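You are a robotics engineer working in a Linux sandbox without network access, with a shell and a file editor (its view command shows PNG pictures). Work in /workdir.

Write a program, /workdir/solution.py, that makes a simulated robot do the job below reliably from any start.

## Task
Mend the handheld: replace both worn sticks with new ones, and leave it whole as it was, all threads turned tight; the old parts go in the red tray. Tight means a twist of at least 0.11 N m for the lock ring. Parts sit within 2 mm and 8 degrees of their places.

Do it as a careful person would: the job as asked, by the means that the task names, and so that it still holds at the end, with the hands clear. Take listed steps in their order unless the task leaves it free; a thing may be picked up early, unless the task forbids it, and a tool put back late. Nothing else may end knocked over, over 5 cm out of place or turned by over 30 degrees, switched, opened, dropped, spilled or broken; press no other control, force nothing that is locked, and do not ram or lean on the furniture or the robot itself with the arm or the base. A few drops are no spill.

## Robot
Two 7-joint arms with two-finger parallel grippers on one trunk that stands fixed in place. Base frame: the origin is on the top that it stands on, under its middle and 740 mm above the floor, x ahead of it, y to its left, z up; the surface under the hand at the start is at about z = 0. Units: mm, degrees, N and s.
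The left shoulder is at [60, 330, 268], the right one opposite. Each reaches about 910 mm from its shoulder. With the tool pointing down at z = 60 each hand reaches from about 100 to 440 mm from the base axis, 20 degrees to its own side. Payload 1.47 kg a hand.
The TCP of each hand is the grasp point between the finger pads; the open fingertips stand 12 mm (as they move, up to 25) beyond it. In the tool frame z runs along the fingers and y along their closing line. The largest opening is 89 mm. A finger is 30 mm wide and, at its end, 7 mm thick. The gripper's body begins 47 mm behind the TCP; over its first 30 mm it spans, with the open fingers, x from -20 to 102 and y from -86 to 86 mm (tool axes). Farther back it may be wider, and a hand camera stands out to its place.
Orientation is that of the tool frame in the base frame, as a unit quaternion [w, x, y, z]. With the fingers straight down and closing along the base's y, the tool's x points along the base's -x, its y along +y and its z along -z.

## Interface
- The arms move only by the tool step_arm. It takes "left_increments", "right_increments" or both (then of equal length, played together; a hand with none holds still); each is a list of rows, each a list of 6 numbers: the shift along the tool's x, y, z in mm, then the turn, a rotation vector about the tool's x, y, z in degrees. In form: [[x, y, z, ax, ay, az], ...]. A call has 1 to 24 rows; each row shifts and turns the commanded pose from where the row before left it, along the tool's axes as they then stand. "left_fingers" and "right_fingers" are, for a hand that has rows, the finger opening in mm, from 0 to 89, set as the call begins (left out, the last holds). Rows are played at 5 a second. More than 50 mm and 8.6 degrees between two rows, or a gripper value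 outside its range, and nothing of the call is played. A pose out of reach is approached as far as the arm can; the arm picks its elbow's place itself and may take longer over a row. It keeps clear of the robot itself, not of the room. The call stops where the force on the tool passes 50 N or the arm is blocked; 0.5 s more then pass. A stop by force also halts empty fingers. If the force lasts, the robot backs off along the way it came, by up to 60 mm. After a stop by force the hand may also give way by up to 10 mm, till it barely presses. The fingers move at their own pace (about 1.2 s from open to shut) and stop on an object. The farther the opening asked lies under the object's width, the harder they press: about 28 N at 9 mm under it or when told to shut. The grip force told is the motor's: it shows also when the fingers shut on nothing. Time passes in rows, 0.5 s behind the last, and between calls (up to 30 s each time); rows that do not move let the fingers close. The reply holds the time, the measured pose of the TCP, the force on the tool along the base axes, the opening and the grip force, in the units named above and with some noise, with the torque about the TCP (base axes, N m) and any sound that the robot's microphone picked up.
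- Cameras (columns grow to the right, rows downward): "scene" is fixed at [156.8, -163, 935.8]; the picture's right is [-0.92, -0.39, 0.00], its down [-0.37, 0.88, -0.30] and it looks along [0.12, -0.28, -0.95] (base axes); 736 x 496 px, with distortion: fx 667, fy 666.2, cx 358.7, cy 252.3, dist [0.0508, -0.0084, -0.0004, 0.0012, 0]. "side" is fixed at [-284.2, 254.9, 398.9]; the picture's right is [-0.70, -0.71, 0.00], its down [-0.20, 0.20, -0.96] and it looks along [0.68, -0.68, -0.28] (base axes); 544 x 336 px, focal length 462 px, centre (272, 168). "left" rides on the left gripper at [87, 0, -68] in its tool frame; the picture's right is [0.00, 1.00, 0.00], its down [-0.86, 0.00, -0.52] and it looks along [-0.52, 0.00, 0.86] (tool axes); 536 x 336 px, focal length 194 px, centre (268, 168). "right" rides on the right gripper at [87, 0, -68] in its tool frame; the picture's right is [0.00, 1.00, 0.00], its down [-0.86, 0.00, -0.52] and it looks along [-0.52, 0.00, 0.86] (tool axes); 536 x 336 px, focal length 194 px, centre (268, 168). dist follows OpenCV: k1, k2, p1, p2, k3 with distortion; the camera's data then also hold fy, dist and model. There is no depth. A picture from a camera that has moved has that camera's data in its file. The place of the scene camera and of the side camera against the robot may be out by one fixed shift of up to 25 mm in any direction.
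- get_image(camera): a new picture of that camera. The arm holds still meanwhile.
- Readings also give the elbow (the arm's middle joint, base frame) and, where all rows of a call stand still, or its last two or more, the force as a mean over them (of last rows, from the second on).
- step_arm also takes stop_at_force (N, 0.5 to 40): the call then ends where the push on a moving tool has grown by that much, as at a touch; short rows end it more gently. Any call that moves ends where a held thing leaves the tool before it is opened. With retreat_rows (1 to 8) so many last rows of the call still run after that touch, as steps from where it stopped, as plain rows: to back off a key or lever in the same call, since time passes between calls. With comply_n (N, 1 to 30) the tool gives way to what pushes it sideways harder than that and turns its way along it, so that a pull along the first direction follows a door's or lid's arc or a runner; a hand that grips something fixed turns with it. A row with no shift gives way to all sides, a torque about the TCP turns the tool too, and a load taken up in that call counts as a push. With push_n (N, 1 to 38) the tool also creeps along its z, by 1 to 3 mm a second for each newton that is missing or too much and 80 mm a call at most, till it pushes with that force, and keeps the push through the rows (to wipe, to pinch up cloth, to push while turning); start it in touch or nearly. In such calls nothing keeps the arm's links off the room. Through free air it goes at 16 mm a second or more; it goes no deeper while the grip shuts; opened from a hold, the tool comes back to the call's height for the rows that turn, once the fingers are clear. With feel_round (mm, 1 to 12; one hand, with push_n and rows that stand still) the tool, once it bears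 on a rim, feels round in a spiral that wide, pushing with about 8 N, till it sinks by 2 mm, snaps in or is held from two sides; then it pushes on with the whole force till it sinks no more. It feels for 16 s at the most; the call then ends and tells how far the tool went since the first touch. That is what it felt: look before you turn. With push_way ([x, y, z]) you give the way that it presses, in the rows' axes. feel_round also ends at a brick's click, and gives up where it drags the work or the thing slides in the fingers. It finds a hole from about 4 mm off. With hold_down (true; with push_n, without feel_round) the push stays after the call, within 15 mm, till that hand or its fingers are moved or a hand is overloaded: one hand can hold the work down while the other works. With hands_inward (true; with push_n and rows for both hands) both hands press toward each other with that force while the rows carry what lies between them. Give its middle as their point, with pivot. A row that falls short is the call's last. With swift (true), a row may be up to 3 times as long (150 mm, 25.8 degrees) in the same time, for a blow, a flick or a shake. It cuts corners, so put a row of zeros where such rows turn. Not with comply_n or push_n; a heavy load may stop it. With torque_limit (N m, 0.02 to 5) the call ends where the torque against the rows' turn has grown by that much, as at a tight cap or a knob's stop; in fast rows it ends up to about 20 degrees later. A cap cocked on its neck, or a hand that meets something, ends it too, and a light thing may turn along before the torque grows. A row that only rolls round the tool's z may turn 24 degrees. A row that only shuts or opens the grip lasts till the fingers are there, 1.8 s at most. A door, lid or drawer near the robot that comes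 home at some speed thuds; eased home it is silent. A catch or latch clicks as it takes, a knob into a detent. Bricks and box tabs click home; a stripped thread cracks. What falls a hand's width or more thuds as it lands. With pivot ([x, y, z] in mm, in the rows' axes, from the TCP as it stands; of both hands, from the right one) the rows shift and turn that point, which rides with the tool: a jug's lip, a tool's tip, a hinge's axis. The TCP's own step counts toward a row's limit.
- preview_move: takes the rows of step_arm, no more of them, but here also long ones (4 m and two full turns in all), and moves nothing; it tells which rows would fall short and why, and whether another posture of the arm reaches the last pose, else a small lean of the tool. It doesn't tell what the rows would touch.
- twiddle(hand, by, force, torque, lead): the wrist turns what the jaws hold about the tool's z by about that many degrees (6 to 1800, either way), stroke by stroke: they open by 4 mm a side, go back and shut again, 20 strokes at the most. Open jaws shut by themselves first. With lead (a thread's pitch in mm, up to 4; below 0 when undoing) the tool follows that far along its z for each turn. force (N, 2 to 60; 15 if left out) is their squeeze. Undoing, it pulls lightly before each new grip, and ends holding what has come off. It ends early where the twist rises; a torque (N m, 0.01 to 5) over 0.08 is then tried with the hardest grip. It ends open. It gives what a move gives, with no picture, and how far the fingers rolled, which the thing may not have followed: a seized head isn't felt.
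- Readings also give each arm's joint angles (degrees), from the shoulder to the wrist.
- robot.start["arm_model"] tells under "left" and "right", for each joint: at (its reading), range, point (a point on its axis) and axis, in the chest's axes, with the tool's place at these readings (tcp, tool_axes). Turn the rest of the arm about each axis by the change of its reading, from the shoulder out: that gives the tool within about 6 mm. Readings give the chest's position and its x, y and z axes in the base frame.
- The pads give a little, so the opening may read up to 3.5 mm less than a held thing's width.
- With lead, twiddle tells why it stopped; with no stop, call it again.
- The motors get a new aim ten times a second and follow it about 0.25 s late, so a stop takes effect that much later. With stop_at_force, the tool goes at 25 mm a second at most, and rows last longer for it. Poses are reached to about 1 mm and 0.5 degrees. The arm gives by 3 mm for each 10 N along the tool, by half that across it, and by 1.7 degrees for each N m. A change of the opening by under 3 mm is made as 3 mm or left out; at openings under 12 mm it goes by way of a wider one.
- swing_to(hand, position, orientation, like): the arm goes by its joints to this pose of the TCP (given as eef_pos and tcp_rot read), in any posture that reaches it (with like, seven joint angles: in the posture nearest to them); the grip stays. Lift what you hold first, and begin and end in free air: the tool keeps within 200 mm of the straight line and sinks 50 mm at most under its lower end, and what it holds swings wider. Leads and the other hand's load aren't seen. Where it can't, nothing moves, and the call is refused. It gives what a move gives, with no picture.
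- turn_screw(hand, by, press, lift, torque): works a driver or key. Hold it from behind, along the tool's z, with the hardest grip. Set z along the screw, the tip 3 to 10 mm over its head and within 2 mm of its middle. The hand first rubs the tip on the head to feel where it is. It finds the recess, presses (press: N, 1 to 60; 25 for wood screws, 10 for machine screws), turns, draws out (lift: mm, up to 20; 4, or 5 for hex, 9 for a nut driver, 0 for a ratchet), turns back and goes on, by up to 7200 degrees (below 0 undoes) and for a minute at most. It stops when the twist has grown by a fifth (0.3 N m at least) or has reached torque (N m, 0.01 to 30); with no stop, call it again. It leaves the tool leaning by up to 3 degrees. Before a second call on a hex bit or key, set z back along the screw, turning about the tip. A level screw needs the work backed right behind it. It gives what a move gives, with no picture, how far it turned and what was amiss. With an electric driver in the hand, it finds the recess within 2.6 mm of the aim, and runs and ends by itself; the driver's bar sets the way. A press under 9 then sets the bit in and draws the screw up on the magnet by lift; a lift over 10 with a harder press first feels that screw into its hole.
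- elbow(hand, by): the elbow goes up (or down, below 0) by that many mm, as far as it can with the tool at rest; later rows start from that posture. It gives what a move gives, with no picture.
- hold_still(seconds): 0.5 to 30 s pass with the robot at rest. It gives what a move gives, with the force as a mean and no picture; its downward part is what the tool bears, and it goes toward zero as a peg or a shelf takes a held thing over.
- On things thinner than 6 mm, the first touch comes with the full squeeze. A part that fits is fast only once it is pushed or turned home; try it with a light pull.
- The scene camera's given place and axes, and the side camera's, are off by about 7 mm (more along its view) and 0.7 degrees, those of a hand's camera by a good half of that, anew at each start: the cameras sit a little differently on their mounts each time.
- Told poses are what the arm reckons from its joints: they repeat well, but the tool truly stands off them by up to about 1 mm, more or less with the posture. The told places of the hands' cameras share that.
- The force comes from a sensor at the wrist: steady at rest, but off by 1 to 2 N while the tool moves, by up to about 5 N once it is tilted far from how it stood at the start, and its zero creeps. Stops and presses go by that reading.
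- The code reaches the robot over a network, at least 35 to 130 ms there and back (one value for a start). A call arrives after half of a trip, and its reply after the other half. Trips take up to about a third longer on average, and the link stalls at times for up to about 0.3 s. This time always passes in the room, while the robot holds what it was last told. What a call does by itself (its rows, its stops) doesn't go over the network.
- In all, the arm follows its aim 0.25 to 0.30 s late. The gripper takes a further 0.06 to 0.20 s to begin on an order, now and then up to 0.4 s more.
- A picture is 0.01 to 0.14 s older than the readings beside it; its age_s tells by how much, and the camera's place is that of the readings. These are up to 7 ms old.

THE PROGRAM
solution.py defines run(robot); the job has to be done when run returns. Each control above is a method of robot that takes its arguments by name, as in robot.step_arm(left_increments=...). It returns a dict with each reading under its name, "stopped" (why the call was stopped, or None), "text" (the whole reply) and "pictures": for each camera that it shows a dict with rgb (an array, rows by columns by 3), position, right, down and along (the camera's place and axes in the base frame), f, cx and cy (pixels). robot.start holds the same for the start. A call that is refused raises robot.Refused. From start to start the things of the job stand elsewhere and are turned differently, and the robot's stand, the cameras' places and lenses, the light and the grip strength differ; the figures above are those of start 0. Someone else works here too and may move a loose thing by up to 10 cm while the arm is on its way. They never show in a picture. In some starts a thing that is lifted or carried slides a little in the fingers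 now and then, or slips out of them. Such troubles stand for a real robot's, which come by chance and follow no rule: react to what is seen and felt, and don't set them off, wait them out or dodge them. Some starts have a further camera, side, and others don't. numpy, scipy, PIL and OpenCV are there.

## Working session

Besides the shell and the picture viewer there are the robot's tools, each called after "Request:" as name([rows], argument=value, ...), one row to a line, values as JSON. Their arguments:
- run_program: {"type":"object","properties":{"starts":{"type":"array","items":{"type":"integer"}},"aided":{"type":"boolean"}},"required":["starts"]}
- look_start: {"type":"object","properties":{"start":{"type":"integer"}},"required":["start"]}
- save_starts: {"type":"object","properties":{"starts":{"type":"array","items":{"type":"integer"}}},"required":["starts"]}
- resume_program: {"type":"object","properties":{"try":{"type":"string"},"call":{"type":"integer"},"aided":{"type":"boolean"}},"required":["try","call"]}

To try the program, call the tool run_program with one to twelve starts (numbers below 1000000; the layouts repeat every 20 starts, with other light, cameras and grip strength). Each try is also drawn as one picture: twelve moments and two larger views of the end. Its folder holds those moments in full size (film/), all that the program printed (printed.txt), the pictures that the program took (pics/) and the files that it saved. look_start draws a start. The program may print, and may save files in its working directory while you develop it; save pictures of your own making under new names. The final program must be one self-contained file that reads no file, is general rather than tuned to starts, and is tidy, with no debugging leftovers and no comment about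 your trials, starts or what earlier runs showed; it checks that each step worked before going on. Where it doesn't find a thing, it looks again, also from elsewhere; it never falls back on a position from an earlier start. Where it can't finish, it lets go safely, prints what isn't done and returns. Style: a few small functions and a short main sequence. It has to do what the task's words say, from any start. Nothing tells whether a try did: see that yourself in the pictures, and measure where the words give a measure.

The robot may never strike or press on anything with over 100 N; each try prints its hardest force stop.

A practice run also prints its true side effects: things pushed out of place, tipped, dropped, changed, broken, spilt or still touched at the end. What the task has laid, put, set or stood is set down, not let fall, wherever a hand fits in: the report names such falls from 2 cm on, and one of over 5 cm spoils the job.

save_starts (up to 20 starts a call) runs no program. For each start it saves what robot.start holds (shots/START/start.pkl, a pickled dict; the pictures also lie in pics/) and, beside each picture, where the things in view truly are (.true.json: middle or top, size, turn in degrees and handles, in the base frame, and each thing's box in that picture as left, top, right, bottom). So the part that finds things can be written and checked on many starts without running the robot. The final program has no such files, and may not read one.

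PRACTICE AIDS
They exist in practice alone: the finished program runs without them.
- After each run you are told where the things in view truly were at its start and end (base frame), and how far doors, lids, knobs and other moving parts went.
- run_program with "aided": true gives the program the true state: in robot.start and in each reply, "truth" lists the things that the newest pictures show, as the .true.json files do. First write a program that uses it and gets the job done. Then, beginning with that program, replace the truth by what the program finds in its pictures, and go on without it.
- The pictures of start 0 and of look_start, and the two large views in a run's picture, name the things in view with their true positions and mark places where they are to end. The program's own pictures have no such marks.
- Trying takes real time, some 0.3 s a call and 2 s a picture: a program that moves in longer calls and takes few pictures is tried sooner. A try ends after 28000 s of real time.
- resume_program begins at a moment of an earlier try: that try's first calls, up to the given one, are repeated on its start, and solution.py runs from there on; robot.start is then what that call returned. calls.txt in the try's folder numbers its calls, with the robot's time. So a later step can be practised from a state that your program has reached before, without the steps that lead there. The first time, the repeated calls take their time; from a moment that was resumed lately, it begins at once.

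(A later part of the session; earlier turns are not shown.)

Request:
run_program(starts=[300,301,302,303,304,305,306,307,308,309], aided=true)

```text
start 300: the program ran to its end; ended at 528 s after 373 calls; force stops 0; side effects: none; picture: runs/040_start300/film.png
truly, at the start (base frame, mm): new stick middle [344.0, -170.0, 22.0], turned -70.0 degrees; new stick middle [363.0, -220.0, 22.0], turned -70.0 degrees; lock ring middle [242.0, -221.0, 33.0], turned -90.0 degrees; lock ring middle [242.0, -389.0, 33.0], turned -90.0 degrees; worn stick middle [240.0, -221.0, 32.0], turned -90.0 degrees; worn stick middle [240.0, -389.0, 32.0], turned -90.0 degrees; red tray top [378.0, -414.0, 4.0], turned -91.0 degrees; drift logger middle [438.0, 52.0, 33.0], turned -90.0 degrees; wiring chart middle [586.0, 135.0, 133.0], turned -90.0 degrees; blue plug middle [320.0, -55.0, 6.0], turned -180.0 degrees; stick jig middle [438.0, 218.0, 45.0], turned -90.0 degrees; red plug middle [277.0, -55.0, 6.0], turned -180.0 degrees; green tray middle [355.0, -194.0, 6.0], turned -70.0 degrees; yellow plug middle [234.0, -55.0, 6.0], turned -180.0 degrees; red tray middle [378.0, -414.0, 9.0], turned -91.0 degrees; leaflet middle [568.0, -348.0, 133.0], turned -88.0 degrees
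truly, at the end (base frame, mm): new stick middle [241.0, -220.0, 32.0], turned -90.0 degrees; new stick middle [240.0, -388.0, 32.0], turned -90.0 degrees; lock ring middle [243.0, -221.0, 33.0], turned -60.0 degrees; lock ring middle [241.0, -389.0, 33.0], turned -58.0 degrees; worn stick middle [385.0, -442.0, 16.0], turned -127.0 degrees; worn stick middle [377.0, -391.0, 22.0], turned -102.0 degrees; red tray top [378.0, -414.0, 4.0], turned -91.0 degrees; handheld middle [230.0, -305.0, 20.0], turned -90.0 degrees; red tray middle [378.0, -414.0, 9.0], turned -91.0 degrees; green tray middle [356.0, -195.0, 6.0], turned -69.0 degrees; leaflet middle [568.0, -348.0, 133.0], turned -88.0 degrees; stick jig middle [438.0, 218.0, 45.0], turned -90.0 degrees; yellow plug middle [234.0, -55.0, 6.0], turned -180.0 degrees; red plug middle [277.0, -55.0, 6.0], turned -180.0 degrees; green plug middle [191.0, -55.0, 6.0], turned -180.0 degrees; blue plug middle [320.0, -55.0, 6.0], turned -180.0 degrees
bin_worn_stick: the worn stick is not in the fingers
fit_new_stick: the new stick is not in the fingers
Both sticks are replaced and both lock rings are tight.

start 301: the program ran to its end; ended at 270 s after 171 calls; force stops 0; side effects: none; picture: runs/040_start301/film.png
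truly, at the start (base frame, mm): new stick middle [347.0, -33.0, 22.0], turned -90.0 degrees; new stick middle [346.0, -87.0, 22.0], turned -90.0 degrees; lock ring middle [242.0, -121.0, 33.0], turned -90.0 degrees; lock ring middle [242.0, -289.0, 33.0], turned -90.0 degrees; worn stick middle [240.0, -121.0, 32.0], turned -90.0 degrees; worn stick middle [240.0, -289.0, 32.0], turned -90.0 degrees; red tray top [388.0, -269.0, 4.0], turned -80.0 degrees; drift logger middle [438.0, 152.0, 33.0], turned -90.0 degrees; leaflet middle [550.0, -244.0, 133.0], turned -90.0 degrees; green tray middle [348.0, -60.0, 6.0], turned -90.0 degrees; blue plug middle [320.0, 46.0, 6.0], turned -180.0 degrees; wiring chart middle [586.0, 235.0, 133.0], turned -90.0 degrees; red plug middle [277.0, 46.0, 6.0], turned -180.0 degrees; handheld middle [230.0, -205.0, 20.0], turned -90.0 degrees; red tray middle [388.0, -269.0, 9.0], turned -80.0 degrees; yellow plug middle [234.0, 46.0, 6.0], turned -180.0 degrees
truly, at the end (base frame, mm): new stick middle [347.0, -33.0, 22.0], turned -90.0 degrees; new stick middle [346.0, -87.0, 22.0], turned -90.0 degrees; lock ring middle [219.0, -30.0, 6.0], turned -89.0 degrees; lock ring middle [276.0, -17.0, 6.0], turned -61.0 degrees; worn stick middle [325.0, -251.0, 18.0], turned -117.0 degrees; worn stick middle [241.0, -288.0, 32.0], turned -90.0 degrees; red tray top [383.0, -316.0, 4.0], turned -132.0 degrees; red tray middle [383.0, -316.0, 9.0], turned -132.0 degrees; handheld middle [230.0, -204.0, 20.0], turned -90.0 degrees; leaflet middle [550.0, -244.0, 133.0], turned -90.0 degrees; green tray middle [348.0, -60.0, 6.0], turned -90.0 degrees; stick jig middle [438.0, 318.0, 45.0], turned -90.0 degrees; drift logger middle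 [438.0, 152.0, 33.0], turned -90.0 degrees; wiring chart middle [586.0, 235.0, 133.0], turned -90.0 degrees; blue plug middle [320.0, 46.0, 6.0], turned -180.0 degrees; red plug middle [277.0, 46.0, 6.0], turned -180.0 degrees
bin_worn_stick: the worn stick is not in the fingers
bin_worn_stick: the fingers do not fit round the worn stick
bin_worn_stick: stopped in row 7 (right hand): the arm was blocked (hand on something outside); the commanded pose is now the measured one
bin_worn_stick: the worn stick is not in the fingers
bin_worn_stick: the worn stick is not in the fingers
Stopped: bin_worn_stick failed. Not done: bin_worn_stick (left), bin_worn_stick (right), fit_new_stick (left), fit_new_stick (right), fit_ring (left), fit_ring (right)

start 302: the program ran to its end; ended at 274 s after 184 calls; force stops 0; side effects: none; picture: runs/040_start302/film.png
truly, at the start (base frame, mm): new stick middle [352.0, -82.0, 22.0], turned -71.0 degrees; new stick middle [369.0, -133.0, 22.0], turned -71.0 degrees; lock ring middle [242.0, -121.0, 33.0], turned -90.0 degrees; lock ring middle [242.0, -289.0, 33.0], turned -90.0 degrees; worn stick middle [240.0, -121.0, 32.0], turned -90.0 degrees; worn stick middle [240.0, -289.0, 32.0], turned -90.0 degrees; red tray top [394.0, -251.0, 4.0], turned 149.0 degrees; leaflet middle [584.0, -235.0, 133.0], turned -90.0 degrees; green tray middle [362.0, -107.0, 6.0], turned -71.0 degrees; red tray middle [394.0, -251.0, 9.0], turned 149.0 degrees; blue plug middle [320.0, 46.0, 6.0], turned -180.0 degrees; drift logger middle [438.0, 152.0, 33.0], turned -90.0 degrees; red plug middle [277.0, 46.0, 6.0], turned -180.0 degrees; handheld middle [230.0, -205.0, 20.0], turned -90.0 degrees; yellow plug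 middle [234.0, 46.0, 6.0], turned -180.0 degrees; wiring chart middle [586.0, 235.0, 133.0], turned -90.0 degrees
truly, at the end (base frame, mm): new stick middle [352.0, -82.0, 22.0], turned -71.0 degrees; new stick middle [369.0, -133.0, 22.0], turned -71.0 degrees; lock ring middle [219.0, -31.0, 6.0], turned -92.0 degrees; lock ring middle [282.0, -17.0, 6.0], turned -59.0 degrees; worn stick middle [324.0, -186.0, 11.0], turned -163.0 degrees; worn stick middle [241.0, -289.0, 32.0], turned -90.0 degrees; red tray top [395.0, -252.0, 4.0], turned 149.0 degrees; handheld middle [230.0, -205.0, 20.0], turned -90.0 degrees; red tray middle [395.0, -252.0, 9.0], turned 149.0 degrees; green tray middle [362.0, -107.0, 6.0], turned -71.0 degrees; leaflet middle [584.0, -235.0, 133.0], turned -90.0 degrees; blue plug middle [320.0, 46.0, 6.0], turned -180.0 degrees; red plug middle [277.0, 46.0, 6.0], turned -180.0 degrees; yellow plug middle [234.0, 46.0, 6.0], turned -180.0 degrees; green plug middle [191.0, 46.0, 6.0], turned -180.0 degrees; stick jig middle [438.0, 318.0, 45.0], turned -90.0 degrees
bin_worn_stick: the worn stick is not in the fingers
bin_worn_stick: the fingers do not fit round the worn stick
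bin_worn_stick: the fingers do not fit round the worn stick
bin_worn_stick: the fingers do not fit round the worn stick
bin_worn_stick: the fingers do not fit round the worn stick
Stopped: bin_worn_stick failed. Not done: bin_worn_stick (left), bin_worn_stick (right), fit_new_stick (left), fit_new_stick (right), fit_ring (left), fit_ring (right)

start 303: the program ran to its end; ended at 833 s after 606 calls; force stops 0; side effects: none; picture: runs/040_start303/film.png
truly, at the start (base frame, mm): new stick middle [439.0, -237.0, 22.0], turned -96.0 degrees; new stick middle [434.0, -291.0, 22.0], turned -96.0 degrees; lock ring middle [292.0, -221.0, 33.0], turned -90.0 degrees; lock ring middle [292.0, -389.0, 33.0], turned -90.0 degrees; worn stick middle [290.0, -221.0, 32.0], turned -90.0 degrees; worn stick middle [290.0, -389.0, 32.0], turned -90.0 degrees; red tray top [418.0, -424.0, 4.0], turned 87.0 degrees; drift logger middle [488.0, 52.0, 33.0], turned -90.0 degrees; wiring chart middle [636.0, 135.0, 133.0], turned -90.0 degrees; blue plug middle [370.0, -55.0, 6.0], turned -180.0 degrees; red plug middle [327.0, -55.0, 6.0], turned -180.0 degrees; stick jig middle [488.0, 218.0, 45.0], turned -90.0 degrees; yellow plug middle [284.0, -55.0, 6.0], turned -180.0 degrees; red tray middle [418.0, -424.0, 9.0], turned 87.0 degrees; leaflet middle [619.0, -332.0, 133.0], turned -89.0 degrees; green plug middle [241.0, -55.0, 6.0], turned -180.0 degrees
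truly, at the end (base frame, mm): new stick middle [291.0, -221.0, 32.0], turned -90.0 degrees; new stick middle [287.0, -391.0, 35.0], turned -24.0 degrees; lock ring middle [293.0, -221.0, 33.0], turned -66.0 degrees; lock ring middle [325.0, -139.0, 6.0], turned -70.0 degrees; worn stick middle [409.0, -452.0, 22.0], turned -124.0 degrees; worn stick middle [417.0, -400.0, 22.0], turned -106.0 degrees; red tray top [418.0, -424.0, 4.0], turned 87.0 degrees; red plug middle [327.0, -55.0, 6.0], turned -180.0 degrees; blue plug middle [370.0, -55.0, 6.0], turned -180.0 degrees; yellow plug middle [284.0, -55.0, 6.0], turned -180.0 degrees; green plug middle [241.0, -55.0, 6.0], turned -180.0 degrees; handheld middle [280.0, -305.0, 20.0], turned -90.0 degrees; green tray middle [438.0, -264.0, 6.0], turned -96.0 degrees; drift logger middle [488.0, 52.0, 33.0], turned -90.0 degrees; red tray middle [418.0, -424.0, 9.0], turned 87.0 degrees; leaflet middle [619.0, -332.0, 133.0], turned -89.0 degrees
bin_worn_stick: the worn stick is not in the fingers
fit_new_stick: the new stick is not in the fingers
fit_ring: the lock ring does not go in
fit_ring: the lock ring does not go in
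fit_ring: the lock ring does not go in
fit_ring: the lock ring does not go in
fit_ring: the lock ring does not go in
Stopped: fit_ring failed. Not done: fit_ring (right)

start 304: the program ran to its end; ended at 582 s after 415 calls; force stops 0; side effects: none; picture: runs/040_start304/film.png
truly, at the start (base frame, mm): new stick middle [369.0, -115.0, 22.0], turned -68.0 degrees; new stick middle [389.0, -165.0, 22.0], turned -68.0 degrees; lock ring middle [242.0, -121.0, 33.0], turned -90.0 degrees; lock ring middle [242.0, -289.0, 33.0], turned -90.0 degrees; worn stick middle [240.0, -121.0, 32.0], turned -90.0 degrees; worn stick middle [240.0, -289.0, 32.0], turned -90.0 degrees; red tray top [365.0, -293.0, 4.0], turned 26.0 degrees; red tray middle [365.0, -293.0, 9.0], turned 26.0 degrees; blue plug middle [320.0, 46.0, 6.0], turned -180.0 degrees; green tray middle [381.0, -140.0, 6.0], turned -68.0 degrees; handheld middle [230.0, -205.0, 20.0], turned -90.0 degrees; drift logger middle [438.0, 152.0, 33.0], turned -90.0 degrees; red plug middle [277.0, 46.0, 6.0], turned -180.0 degrees; yellow plug middle [234.0, 46.0, 6.0], turned -180.0 degrees; leaflet middle [564.0, -250.0, 133.0], turned -90.0 degrees; green plug middle [191.0, 46.0, 6.0], turned -180.0 degrees
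truly, at the end (base frame, mm): new stick middle [240.0, -122.0, 32.0], turned -88.0 degrees; new stick middle [358.0, -175.0, 13.0], turned -72.0 degrees; lock ring middle [219.0, -32.0, 6.0], turned -93.0 degrees; lock ring middle [283.0, -31.0, 6.0], turned -53.0 degrees; worn stick middle [339.0, -304.0, 22.0], turned -159.0 degrees; worn stick middle [386.0, -285.0, 22.0], turned -111.0 degrees; red tray top [365.0, -293.0, 4.0], turned 26.0 degrees; red tray middle [365.0, -293.0, 9.0], turned 26.0 degrees; handheld middle [231.0, -205.0, 20.0], turned -90.0 degrees; green tray middle [381.0, -140.0, 6.0], turned -68.0 degrees; leaflet middle [564.0, -250.0, 133.0], turned -90.0 degrees; stick jig middle [438.0, 318.0, 45.0], turned -90.0 degrees; drift logger middle [438.0, 152.0, 33.0], turned -90.0 degrees; wiring chart middle [586.0, 235.0, 133.0], turned -90.0 degrees; blue plug middle [320.0, 46.0, 6.0], turned -180.0 degrees; red plug middle [277.0, 46.0, 6.0], turned -180.0 degrees
bin_worn_stick: the worn stick is not in the fingers
fit_new_stick: the new stick is not in the fingers
fit_new_stick: no standing new stick was found
fit_new_stick: no standing new stick was found
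fit_new_stick: no standing new stick was found
fit_new_stick: no standing new stick was found
fit_new_stick: no standing new stick was found
Stopped: fit_new_stick failed. Not done: fit_new_stick (right), fit_ring (left), fit_ring (right)

start 305: the program ran to its end; ended at 468 s after 351 calls; force stops 0; side effects: none; picture: runs/040_start305/film.png
truly, at the start (base frame, mm): new stick middle [393.0, -100.0, 22.0], turned -81.0 degrees; new stick middle [401.0, -153.0, 22.0], turned -81.0 degrees; lock ring middle [292.0, -171.0, 33.0], turned -90.0 degrees; lock ring middle [292.0, -339.0, 33.0], turned -90.0 degrees; worn stick middle [290.0, -171.0, 32.0], turned -90.0 degrees; worn stick middle [290.0, -339.0, 32.0], turned -90.0 degrees; red tray top [416.0, -356.0, 4.0], turned -92.0 degrees; drift logger middle [488.0, 102.0, 33.0], turned -90.0 degrees; blue plug middle [370.0, -5.0, 6.0], turned -180.0 degrees; green tray middle [399.0, -126.0, 6.0], turned -81.0 degrees; red plug middle [327.0, -5.0, 6.0], turned -180.0 degrees; wiring chart middle [636.0, 185.0, 133.0], turned -90.0 degrees; yellow plug middle [284.0, -5.0, 6.0], turned -180.0 degrees; handheld middle [280.0, -255.0, 20.0], turned -90.0 degrees; green plug middle [241.0, -5.0, 6.0], turned -180.0 degrees; leaflet middle [587.0, -290.0, 133.0], turned -95.0 degrees
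truly, at the end (base frame, mm): new stick middle [289.0, -170.0, 32.0], turned -90.0 degrees; new stick middle [359.0, -277.0, 11.0], turned 41.0 degrees; lock ring middle [269.0, -80.0, 6.0], turned -85.0 degrees; lock ring middle [324.0, -68.0, 6.0], turned -59.0 degrees; worn stick middle [411.0, -383.0, 22.0], turned -143.0 degrees; worn stick middle [413.0, -333.0, 22.0], turned -107.0 degrees; red tray top [416.0, -356.0, 4.0], turned -92.0 degrees; handheld middle [280.0, -255.0, 20.0], turned -90.0 degrees; red tray middle [416.0, -356.0, 9.0], turned -92.0 degrees; green tray middle [402.0, -129.0, 6.0], turned -81.0 degrees; leaflet middle [587.0, -290.0, 133.0], turned -95.0 degrees; blue plug middle [370.0, -5.0, 6.0], turned -180.0 degrees; red plug middle [327.0, -5.0, 6.0], turned -180.0 degrees; yellow plug middle [284.0, -5.0, 6.0], turned -180.0 degrees; green plug middle [241.0, -5.0, 6.0], turned -180.0 degrees; stick jig middle [488.0, 268.0, 45.0], turned -90.0 degrees
bin_worn_stick: the worn stick is not in the fingers
fit_new_stick: the new stick is not in the fingers
fit_new_stick: the new stick is not in the fingers
fit_new_stick: the new stick is not in the fingers
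fit_new_stick: the new stick is not in the fingers
fit_new_stick: no standing new stick was found
Stopped: fit_new_stick failed. Not done: fit_new_stick (right), fit_ring (left), fit_ring (right)

start 306: the program ran to its end; ended at 569 s after 389 calls; force stops 0; side effects: none; picture: runs/040_start306/film.png
truly, at the start (base frame, mm): new stick middle [430.0, -103.0, 22.0], turned -80.0 degrees; new stick middle [439.0, -156.0, 22.0], turned -80.0 degrees; lock ring middle [292.0, -121.0, 33.0], turned -90.0 degrees; lock ring middle [292.0, -289.0, 33.0], turned -90.0 degrees; worn stick middle [290.0, -121.0, 32.0], turned -90.0 degrees; worn stick middle [290.0, -289.0, 32.0], turned -90.0 degrees; red tray top [411.0, -324.0, 4.0], turned 104.0 degrees; drift logger middle [488.0, 152.0, 33.0], turned -90.0 degrees; blue plug middle [370.0, 46.0, 6.0], turned -180.0 degrees; green tray middle [436.0, -129.0, 6.0], turned -80.0 degrees; red plug middle [327.0, 46.0, 6.0], turned -180.0 degrees; handheld middle [280.0, -205.0, 20.0], turned -90.0 degrees; leaflet middle [606.0, -251.0, 133.0], turned -90.0 degrees; red tray middle [411.0, -324.0, 9.0], turned 104.0 degrees; yellow plug middle [284.0, 46.0, 6.0], turned -180.0 degrees; wiring chart middle [636.0, 235.0, 133.0], turned -90.0 degrees
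truly, at the end (base frame, mm): new stick middle [291.0, -121.0, 32.0], turned -89.0 degrees; new stick middle [289.0, -289.0, 32.0], turned -90.0 degrees; lock ring middle [293.0, -121.0, 33.0], turned -59.0 degrees; lock ring middle [291.0, -289.0, 33.0], turned -58.0 degrees; worn stick middle [414.0, -350.0, 22.0], turned -146.0 degrees; worn stick middle [403.0, -302.0, 22.0], turned -115.0 degrees; red tray top [411.0, -324.0, 4.0], turned 104.0 degrees; handheld middle [280.0, -205.0, 20.0], turned -90.0 degrees; red tray middle [411.0, -324.0, 9.0], turned 104.0 degrees; green tray middle [436.0, -129.0, 6.0], turned -80.0 degrees; leaflet middle [606.0, -251.0, 133.0], turned -90.0 degrees; stick jig middle [488.0, 318.0, 45.0], turned -90.0 degrees; yellow plug middle [284.0, 46.0, 6.0], turned -180.0 degrees; red plug middle [327.0, 46.0, 6.0], turned -180.0 degrees; green plug middle [241.0, 46.0, 6.0], turned -180.0 degrees; blue plug middle [370.0, 46.0, 6.0], turned -180.0 degrees
bin_worn_stick: something is in the way of the worn stick
fit_new_stick: the new stick is not in the fingers
Both sticks are replaced and both lock rings are tight.

start 307: the program ran to its end; ended at 551 s after 376 calls; force stops 0; side effects: none; picture: runs/040_start307/film.png
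truly, at the start (base frame, mm): new stick middle [403.0, -170.0, 22.0], turned -72.0 degrees; new stick middle [419.0, -222.0, 22.0], turned -72.0 degrees; lock ring middle [292.0, -221.0, 33.0], turned -90.0 degrees; lock ring middle [292.0, -389.0, 33.0], turned -90.0 degrees; worn stick middle [290.0, -221.0, 32.0], turned -90.0 degrees; worn stick middle [290.0, -389.0, 32.0], turned -90.0 degrees; red tray top [408.0, -363.0, 4.0], turned -100.0 degrees; blue plug middle [370.0, -55.0, 6.0], turned -180.0 degrees; red plug middle [327.0, -55.0, 6.0], turned -180.0 degrees; drift logger middle [488.0, 52.0, 33.0], turned -90.0 degrees; yellow plug middle [284.0, -55.0, 6.0], turned -180.0 degrees; handheld middle [280.0, -305.0, 20.0], turned -90.0 degrees; green plug middle [241.0, -55.0, 6.0], turned -180.0 degrees; green tray middle [413.0, -195.0, 6.0], turned -72.0 degrees; red tray middle [408.0, -363.0, 9.0], turned -100.0 degrees; wiring chart middle [636.0, 135.0, 133.0], turned -90.0 degrees
truly, at the end (base frame, mm): new stick middle [290.0, -388.0, 32.0], turned -90.0 degrees; new stick middle [291.0, -220.0, 32.0], turned -90.0 degrees; lock ring middle [293.0, -221.0, 33.0], turned -65.0 degrees; lock ring middle [291.0, -389.0, 33.0], turned -59.0 degrees; worn stick middle [400.0, -390.0, 22.0], turned -136.0 degrees; worn stick middle [410.0, -340.0, 22.0], turned -95.0 degrees; red tray top [408.0, -363.0, 4.0], turned -100.0 degrees; handheld middle [280.0, -305.0, 20.0], turned -90.0 degrees; red tray middle [408.0, -363.0, 9.0], turned -100.0 degrees; green tray middle [414.0, -197.0, 6.0], turned -72.0 degrees; leaflet middle [604.0, -357.0, 133.0], turned -91.0 degrees; stick jig middle [488.0, 218.0, 45.0], turned -90.0 degrees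; yellow plug middle [284.0, -55.0, 6.0], turned -180.0 degrees; red plug middle [327.0, -55.0, 6.0], turned -180.0 degrees; green plug middle [241.0, -55.0, 6.0], turned -180.0 degrees; blue plug middle [370.0, -55.0, 6.0], turned -180.0 degrees
bin_worn_stick: the worn stick is not in the fingers
fit_new_stick: the new stick is not in the fingers
Both sticks are replaced and both lock rings are tight.

start 308: the program ran to its end; ended at 503 s after 358 calls; force stops 0; side effects: none; picture: runs/040_start308/film.png
truly, at the start (base frame, mm): new stick middle [435.0, -102.0, 22.0], turned -109.0 degrees; new stick middle [417.0, -153.0, 22.0], turned -109.0 degrees; lock ring middle [292.0, -121.0, 33.0], turned -90.0 degrees; lock ring middle [292.0, -289.0, 33.0], turned -90.0 degrees; worn stick middle [290.0, -121.0, 32.0], turned -90.0 degrees; worn stick middle [290.0, -289.0, 32.0], turned -90.0 degrees; red tray top [412.0, -326.0, 4.0], turned -170.0 degrees; blue plug middle [370.0, 45.0, 6.0], turned -180.0 degrees; green tray middle [428.0, -128.0, 6.0], turned -109.0 degrees; red plug middle [327.0, 45.0, 6.0], turned -180.0 degrees; handheld middle [280.0, -205.0, 20.0], turned -90.0 degrees; red tray middle [412.0, -326.0, 9.0], turned -170.0 degrees; yellow plug middle [284.0, 45.0, 6.0], turned -180.0 degrees; green plug middle [241.0, 45.0, 6.0], turned -180.0 degrees; drift logger middle [488.0, 152.0, 33.0], turned -90.0 degrees; leaflet middle [611.0, -265.0, 133.0], turned -89.0 degrees
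truly, at the end (base frame, mm): new stick middle [291.0, -121.0, 32.0], turned -90.0 degrees; new stick middle [289.0, -289.0, 32.0], turned -90.0 degrees; lock ring middle [293.0, -121.0, 33.0], turned -57.0 degrees; lock ring middle [291.0, -289.0, 33.0], turned -57.0 degrees; worn stick middle [383.0, -335.0, 22.0], turned -153.0 degrees; worn stick middle [390.0, -314.0, 16.0], turned 54.0 degrees; red tray top [412.0, -326.0, 4.0], turned -170.0 degrees; handheld middle [280.0, -205.0, 20.0], turned -90.0 degrees; red tray middle [412.0, -326.0, 9.0], turned -170.0 degrees; green tray middle [428.0, -128.0, 6.0], turned -109.0 degrees; leaflet middle [611.0, -265.0, 133.0], turned -89.0 degrees; stick jig middle [488.0, 318.0, 45.0], turned -90.0 degrees; yellow plug middle [284.0, 45.0, 6.0], turned -180.0 degrees; red plug middle [327.0, 45.0, 6.0], turned -180.0 degrees; green plug middle [241.0, 45.0, 6.0], turned -180.0 degrees; blue plug middle [370.0, 45.0, 6.0], turned -180.0 degrees
bin_worn_stick: the worn stick is not in the fingers
fit_new_stick: the new stick is not in the fingers
Both sticks are replaced and both lock rings are tight.

start 309: the program ran to its end; ended at 605 s after 453 calls; force stops 0; side effects: none; picture: runs/040_start309/film.png
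truly, at the start (base frame, mm): new stick middle [394.0, -142.0, 22.0], turned -90.0 degrees; new stick middle [394.0, -196.0, 22.0], turned -90.0 degrees; lock ring middle [292.0, -171.0, 33.0], turned -90.0 degrees; lock ring middle [292.0, -339.0, 33.0], turned -90.0 degrees; worn stick middle [290.0, -171.0, 32.0], turned -90.0 degrees; worn stick middle [290.0, -339.0, 32.0], turned -90.0 degrees; red tray top [407.0, -310.0, 4.0], turned -90.0 degrees; blue plug middle [370.0, -4.0, 6.0], turned -180.0 degrees; drift logger middle [488.0, 102.0, 33.0], turned -90.0 degrees; green tray middle [396.0, -169.0, 6.0], turned -90.0 degrees; red plug middle [327.0, -4.0, 6.0], turned -180.0 degrees; handheld middle [280.0, -255.0, 20.0], turned -90.0 degrees; leaflet middle [583.0, -265.0, 133.0], turned -96.0 degrees; yellow plug middle [284.0, -4.0, 6.0], turned -180.0 degrees; red tray middle [407.0, -310.0, 9.0], turned -90.0 degrees; green plug middle [241.0, -4.0, 6.0], turned -180.0 degrees
truly, at the end (base frame, mm): new stick middle [290.0, -172.0, 32.0], turned -90.0 degrees; new stick middle [350.0, -243.0, 22.0], turned -91.0 degrees; lock ring middle [271.0, -80.0, 6.0], turned -87.0 degrees; lock ring middle [335.0, -70.0, 6.0], turned -60.0 degrees; worn stick middle [406.0, -335.0, 22.0], turned -146.0 degrees; worn stick middle [406.0, -288.0, 22.0], turned -100.0 degrees; red tray top [407.0, -311.0, 4.0], turned -90.0 degrees; handheld middle [280.0, -255.0, 20.0], turned -90.0 degrees; red tray middle [407.0, -311.0, 9.0], turned -90.0 degrees; green tray middle [396.0, -169.0, 6.0], turned -90.0 degrees; leaflet middle [583.0, -265.0, 133.0], turned -96.0 degrees; red plug middle [327.0, -4.0, 6.0], turned -180.0 degrees; blue plug middle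 [370.0, -4.0, 6.0], turned -180.0 degrees; yellow plug middle [284.0, -4.0, 6.0], turned -180.0 degrees; green plug middle [241.0, -4.0, 6.0], turned -180.0 degrees; stick jig middle [488.0, 268.0, 45.0], turned -90.0 degrees
bin_worn_stick: the worn stick is not in the fingers
fit_new_stick: the new stick is not in the fingers
fit_new_stick: the new stick does not go in
fit_new_stick: the new stick does not go in
fit_new_stick: the new stick does not go in
fit_new_stick: the new stick does not go in
Stopped: fit_new_stick failed. Not done: fit_new_stick (right), fit_ring (left), fit_ring (right)
```

```bash
cd /workdir; for s in 300 301 302 303 304 305 306 307 308 309; do echo "== $s"; grep -E "PLAN|DROPPED" runs/040_start$s/log.txt | cut -c1-200; done; echo; for s in 301 302; do echo "=== $s"; sed -n '/DROPPED/,$p' runs/040_start$s/log.txt | grep -vE "find_tray|^bin_|bin_worn_stick RAISED" | cut -c1-210 | head -24; done
```

```text
== 300
PLAN {'worn stick': (0, 0.21069338551342912), 'new stick': (0, 'lift')}
DROPPED worn stick [ 260.9 -261.    96.1]
DROPPED new stick [ 365.1 -220.8   82.4]
== 301
PLAN {'worn stick': (0, 0.8294245402549523), 'new stick': (0, 0.15792038338453454)}
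DROPPED worn stick [ 329.4 -243.5   96.4]
== 302
PLAN {'worn stick': (0, 0.720321546304436), 'new stick': (1, 'lift')}
DROPPED worn stick [ 323.9 -215.1   95.6]
== 303
PLAN {'worn stick': (0, 'lift'), 'new stick': (1, 0.33499189652264927)}
DROPPED worn stick [ 291.4 -220.4   86.7]
DROPPED new stick [ 386.1 -322.3   99.4]
== 304
PLAN {'worn stick': (0, 0.5060860977927822), 'new stick': (0, 'lift')}
DROPPED worn stick [ 282.8 -207.7   96. ]
DROPPED new stick [ 389.6 -164.3   82.6]
== 305
PLAN {'worn stick': (0, 'lift'), 'new stick': (1, 0.2715217814540207)}
DROPPED worn stick [ 289.3 -169.1   86.7]
DROPPED new stick [ 373.9 -203.6  100.2]
== 306
PLAN {'worn stick': (0, 'lift'), 'new stick': (0, 0.3782093354087406)}
DROPPED worn stick [ 292.8 -119.5   86.7]
DROPPED new stick [ 378.  -109.5  100. ]
== 307
PLAN {'worn stick': (1, 'lift'), 'new stick': (1, 'lift')}
DROPPED worn stick [ 291.2 -386.3   86.7]
DROPPED new stick [ 404.8 -170.    83.4]
== 308
PLAN {'worn stick': (1, 0.8789372144714082), 'new stick': (1, 'lift')}
DROPPED worn stick [ 361.1 -318.6   95.4]
DROPPED new stick [ 417.9 -151.2   83.2]
== 309
PLAN {'worn stick': (0, 0.40013599158559865), 'new stick': (1, 0.3146007238206686)}
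DROPPED worn stick [ 321.5 -226.4   95.6]
DROPPED new stick [ 362.7 -240.    99.8]

=== 301
DROPPED worn stick [ 329.4 -243.5   96.4]
 187.5 #019 .place_in_tray RAISED Setback('the worn stick is not in the fingers') | p=[ 347.8 -269.5   96.3] yaw=-140 w=0.0 fz=0.2 tq=-0.01 | 
 189.6 #019 let_go  -> None | p=[ 347.8 -269.4   96.3] yaw=-140 w=18.0 fz=0.5 tq=-0.01 | 
 192.1 #020 .newcomer  -> [ 336.3 -244.9   22. ] | p=[ 311.7 -184.2  200.5] yaw=-175 w=56.0 fz=0.1 tq=0.01 | 
 197.5 #020 ..touch  -> 36.5 | p=[ 335.6 -244.7   36.5] yaw=-118 w=56.0 fz=0.4 tq=0.0 | worn[-7.6  1.7 18. ]y-137t0
 204.3 #020 ..touch  -> 39.9 | p=[ 336.6 -245.1   39.9] yaw=-208 w=56.0 fz=1.2 tq=-0.01 | worn[-8.6  2.1 18. ]y-137t0
 210.0 #020 ..touch  -> 39.7 | p=[ 335.8 -245.    39.7] yaw=-163 w=56.0 fz=1.0 tq=0.0 | worn[-7.8  2.  18. ]y-137t0
 211.0 #020 .pick RAISED Setback('the fingers do not fit round the worn stick') | p=[ 336.3 -244.6   85.8] yaw=-163 w=56.0 fz=0.5 tq=-0.01 | worn[-8.3  1.6 18. ]y-137t0
 211.8 #020 let_go  -> None | p=[ 336.2 -244.8   85.4] yaw=-163 w=56.0 fz=0.3 tq=-0.01 | worn[-8.2  1.8 18. ]y-137t0
 214.3 #021 .newcomer  -> [ 334.3 -240.9   22. ] | p=[ 312.9 -184.2  199.8] yaw=-175 w=56.0 fz=0.0 tq=0.0 | 
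 220.0 #021 ..touch  -> 30.3 | p=[ 334.7 -240.4   30.3] yaw=-117 w=56.0 fz=0.4 tq=0.0 | worn[-6.7 -2.6 18. ]y-137t0
 227.7 #021 .pick worn -> None | p=[ 334.1 -240.4   96.1] yaw=-117 w=22.0 fz=-0.2 tq=0.0 | worn[-8.1 -9.6 84. ]y-114t3
 231.0 #022 ..!! stopped in row 7 (right hand): the arm was blocked (hand on something outside); the commanded pose is now the measured one [] | p=[ 295.6 -372.9   95.9] yaw=-183 w=22.0 fz=-0.3 tq=0.0 | worn[-1
 231.0 #022 .place_in_tray RAISED Setback('stopped in row 7 (right hand): the arm was blocked (hand on something outside); the commanded pose is now the measured one') | p=[ 295.6 -372.9   95.9] yaw=-183 w=22.0
 241.1 #022 .touch  -> 32.2 | p=[ 334.7 -241.3   32.2] yaw=-117 w=22.0 fz=1.0 tq=0.0 | worn[ -8.7 -10.7  19. ]y-117t6
 243.4 #022 let_go  -> None | p=[ 334.4 -241.9   85.5] yaw=-117 w=39.6 fz=0.1 tq=0.0 | worn[-9.4 -9.1 18. ]y-117t0
 246.7 #023 .newcomer  -> [ 332.3 -292.9   22. ] | p=[ 312.  -185.3  200. ] yaw=-175 w=55.6 fz=0.0 tq=0.0 | 
 251.9 #023 ..touch  -> 29.7 | p=[ 332.1 -292.8   29.7] yaw=-127 w=55.6 fz=0.0 tq=0.0 | 
 253.8 #023 .pick RAISED Setback('the worn stick is not in the fingers') | p=[ 332.1 -292.8   29.5] yaw=-127 w=2.8 fz=0.1 tq=-0.02 | 
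 256.0 #023 let_go  -> None | p=[ 332.4 -292.9   85.7] yaw=-127 w=20.8 fz=0.0 tq=-0.01 | 
 258.9 #024 .newcomer  -> [ 338.3 -312.9   22. ] | p=[ 311.6 -185.2  200. ] yaw=-175 w=56.0 fz=-0.3 tq=-0.01 | 
 264.2 #024 ..touch  -> 30.1 | p=[ 338.3 -313.4   30.1] yaw=-131 w=56.0 fz=0.8 tq=0.0 | 
 266.0 #024 .pick RAISED Setback('the worn stick is not in the fingers') | p=[ 338.  -313.2   29.8] yaw=-131 w=2.8 fz=0.6 tq=-0.01 | 
Stopped: bin_worn_stick failed. Not done: bin_worn_stick (left), bin_worn_stick (right), fit_new_stick (left), fit_new_stick (right), fit_ring (left), fit_ring (right)
=== 302
DROPPED worn stick [ 323.9 -215.1   95.6]
 183.5 #019 .place_in_tray RAISED Setback('the worn stick is not in the fingers') | p=[ 355.  -252.7   95.3] yaw=-137 w=0.0 fz=-0.2 tq=-0.01 | 
 185.7 #019 let_go  -> None | p=[ 355.8 -252.5   95.3] yaw=-137 w=17.9 fz=-0.2 tq=0.0 | 
 188.1 #020 .newcomer  -> [ 330.4 -190.7   22. ] | p=[ 312.9 -184.5  200.4] yaw=-175 w=56.2 fz=-0.1 tq=0.0 | worn[11.1 -1.5 11. ]y-163t97
 193.1 #020 ..touch  -> 40.0 | p=[ 330.4 -191.    40. ] yaw=-108 w=56.2 fz=0.2 tq=0.0 | worn[-6.4  5.  11. ]y-163t97
 200.2 #020 ..touch  -> 34.1 | p=[ 330.4 -190.7   34.1] yaw=-198 w=56.2 fz=0.4 tq=-0.01 | worn[-6.4  4.7 11. ]y-163t97
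 205.7 #020 ..touch  -> 40.1 | p=[ 330.8 -190.9   40.1] yaw=-153 w=56.2 fz=0.8 tq=-0.01 | worn[-6.8  4.9 11. ]y-163t97
 206.7 #020 .pick RAISED Setback('the fingers do not fit round the worn stick') | p=[ 330.7 -191.1   85.2] yaw=-153 w=56.2 fz=0.2 tq=0.0 | worn[-6.7  5.1 11. ]y-163t97
 207.5 #020 let_go  -> None | p=[ 330.6 -191.3   84.8] yaw=-153 w=56.2 fz=0.0 tq=0.0 | worn[-6.6  5.3 11. ]y-163t97
 209.7 #021 .newcomer  -> [ 330.4 -188.7   22. ] | p=[ 312.4 -184.4  200.5] yaw=-175 w=56.2 fz=-0.3 tq=-0.01 | worn[11.6 -1.6 11. ]y-163t97
 214.8 #021 ..touch  -> 40.2 | p=[ 330.5 -188.8   40.2] yaw=-108 w=56.2 fz=1.2 tq=0.0 | worn[-6.5  2.8 11. ]y-163t97
 222.0 #021 ..touch  -> 33.9 | p=[ 330.3 -189.    33.9] yaw=-197 w=56.2 fz=0.7 tq=0.0 | worn[-6.3  3.  11. ]y-163t97
 227.4 #021 ..touch  -> 39.9 | p=[ 329.8 -188.    39.9] yaw=-152 w=56.2 fz=0.5 tq=0.0 | worn[-5.8  2.  11. ]y-163t97
 228.4 #021 .pick RAISED Setback('the fingers do not fit round the worn stick') | p=[ 330.5 -188.3   85.3] yaw=-152 w=56.2 fz=0.0 tq=0.0 | worn[-6.5  2.3 11. ]y-163t97
 229.2 #021 let_go  -> None | p=[ 330.7 -188.4   85. ] yaw=-152 w=56.2 fz=-0.3 tq=0.0 | worn[-6.7  2.4 11. ]y-163t97
 231.4 #022 .newcomer  -> [ 330.4 -188.7   22. ] | p=[ 312.4 -185.4  200.6] yaw=-175 w=56.2 fz=0.0 tq=0.0 | worn[11.6 -0.6 11. ]y-163t97
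 236.5 #022 ..touch  -> 40.0 | p=[ 330.9 -189.2   40. ] yaw=-108 w=56.2 fz=0.3 tq=0.01 | worn[-6.9  3.2 11. ]y-163t97
 243.7 #022 ..touch  -> 34.0 | p=[ 330.8 -188.7   34. ] yaw=-197 w=56.2 fz=0.9 tq=-0.02 | worn[-6.8  2.7 11. ]y-163t97
 249.1 #022 ..touch  -> 40.2 | p=[ 330.3 -188.8   40.2] yaw=-152 w=56.2 fz=1.0 tq=-0.01 | worn[-6.3  2.8 11. ]y-163t97
 250.1 #022 .pick RAISED Setback('the fingers do not fit round the worn stick') | p=[ 329.9 -189.    85.5] yaw=-152 w=56.2 fz=0.0 tq=0.0 | worn[-5.9  3.  11. ]y-163t97
 250.9 #022 let_go  -> None | p=[ 329.9 -189.3   85.1] yaw=-152 w=56.2 fz=-0.1 tq=0.0 | worn[-5.9  3.3 11. ]y-163t97
 253.1 #023 .newcomer  -> [ 330.4 -190.7   22. ] | p=[ 312.3 -184.2  200.5] yaw=-175 w=56.2 fz=-0.2 tq=0.01 | worn[11.7 -1.8 11. ]y-163t97
 258.2 #023 ..touch  -> 39.8 | p=[ 330.4 -190.6   39.8] yaw=-108 w=56.2 fz=0.7 tq=0.01 | worn[-6.4  4.6 11. ]y-163t97
 265.4 #023 ..touch  -> 34.0 | p=[ 330.7 -191.1   34. ] yaw=-198 w=56.2 fz=0.4 tq=-0.02 | worn[-6.7  5.1 11. ]y-163t97
```

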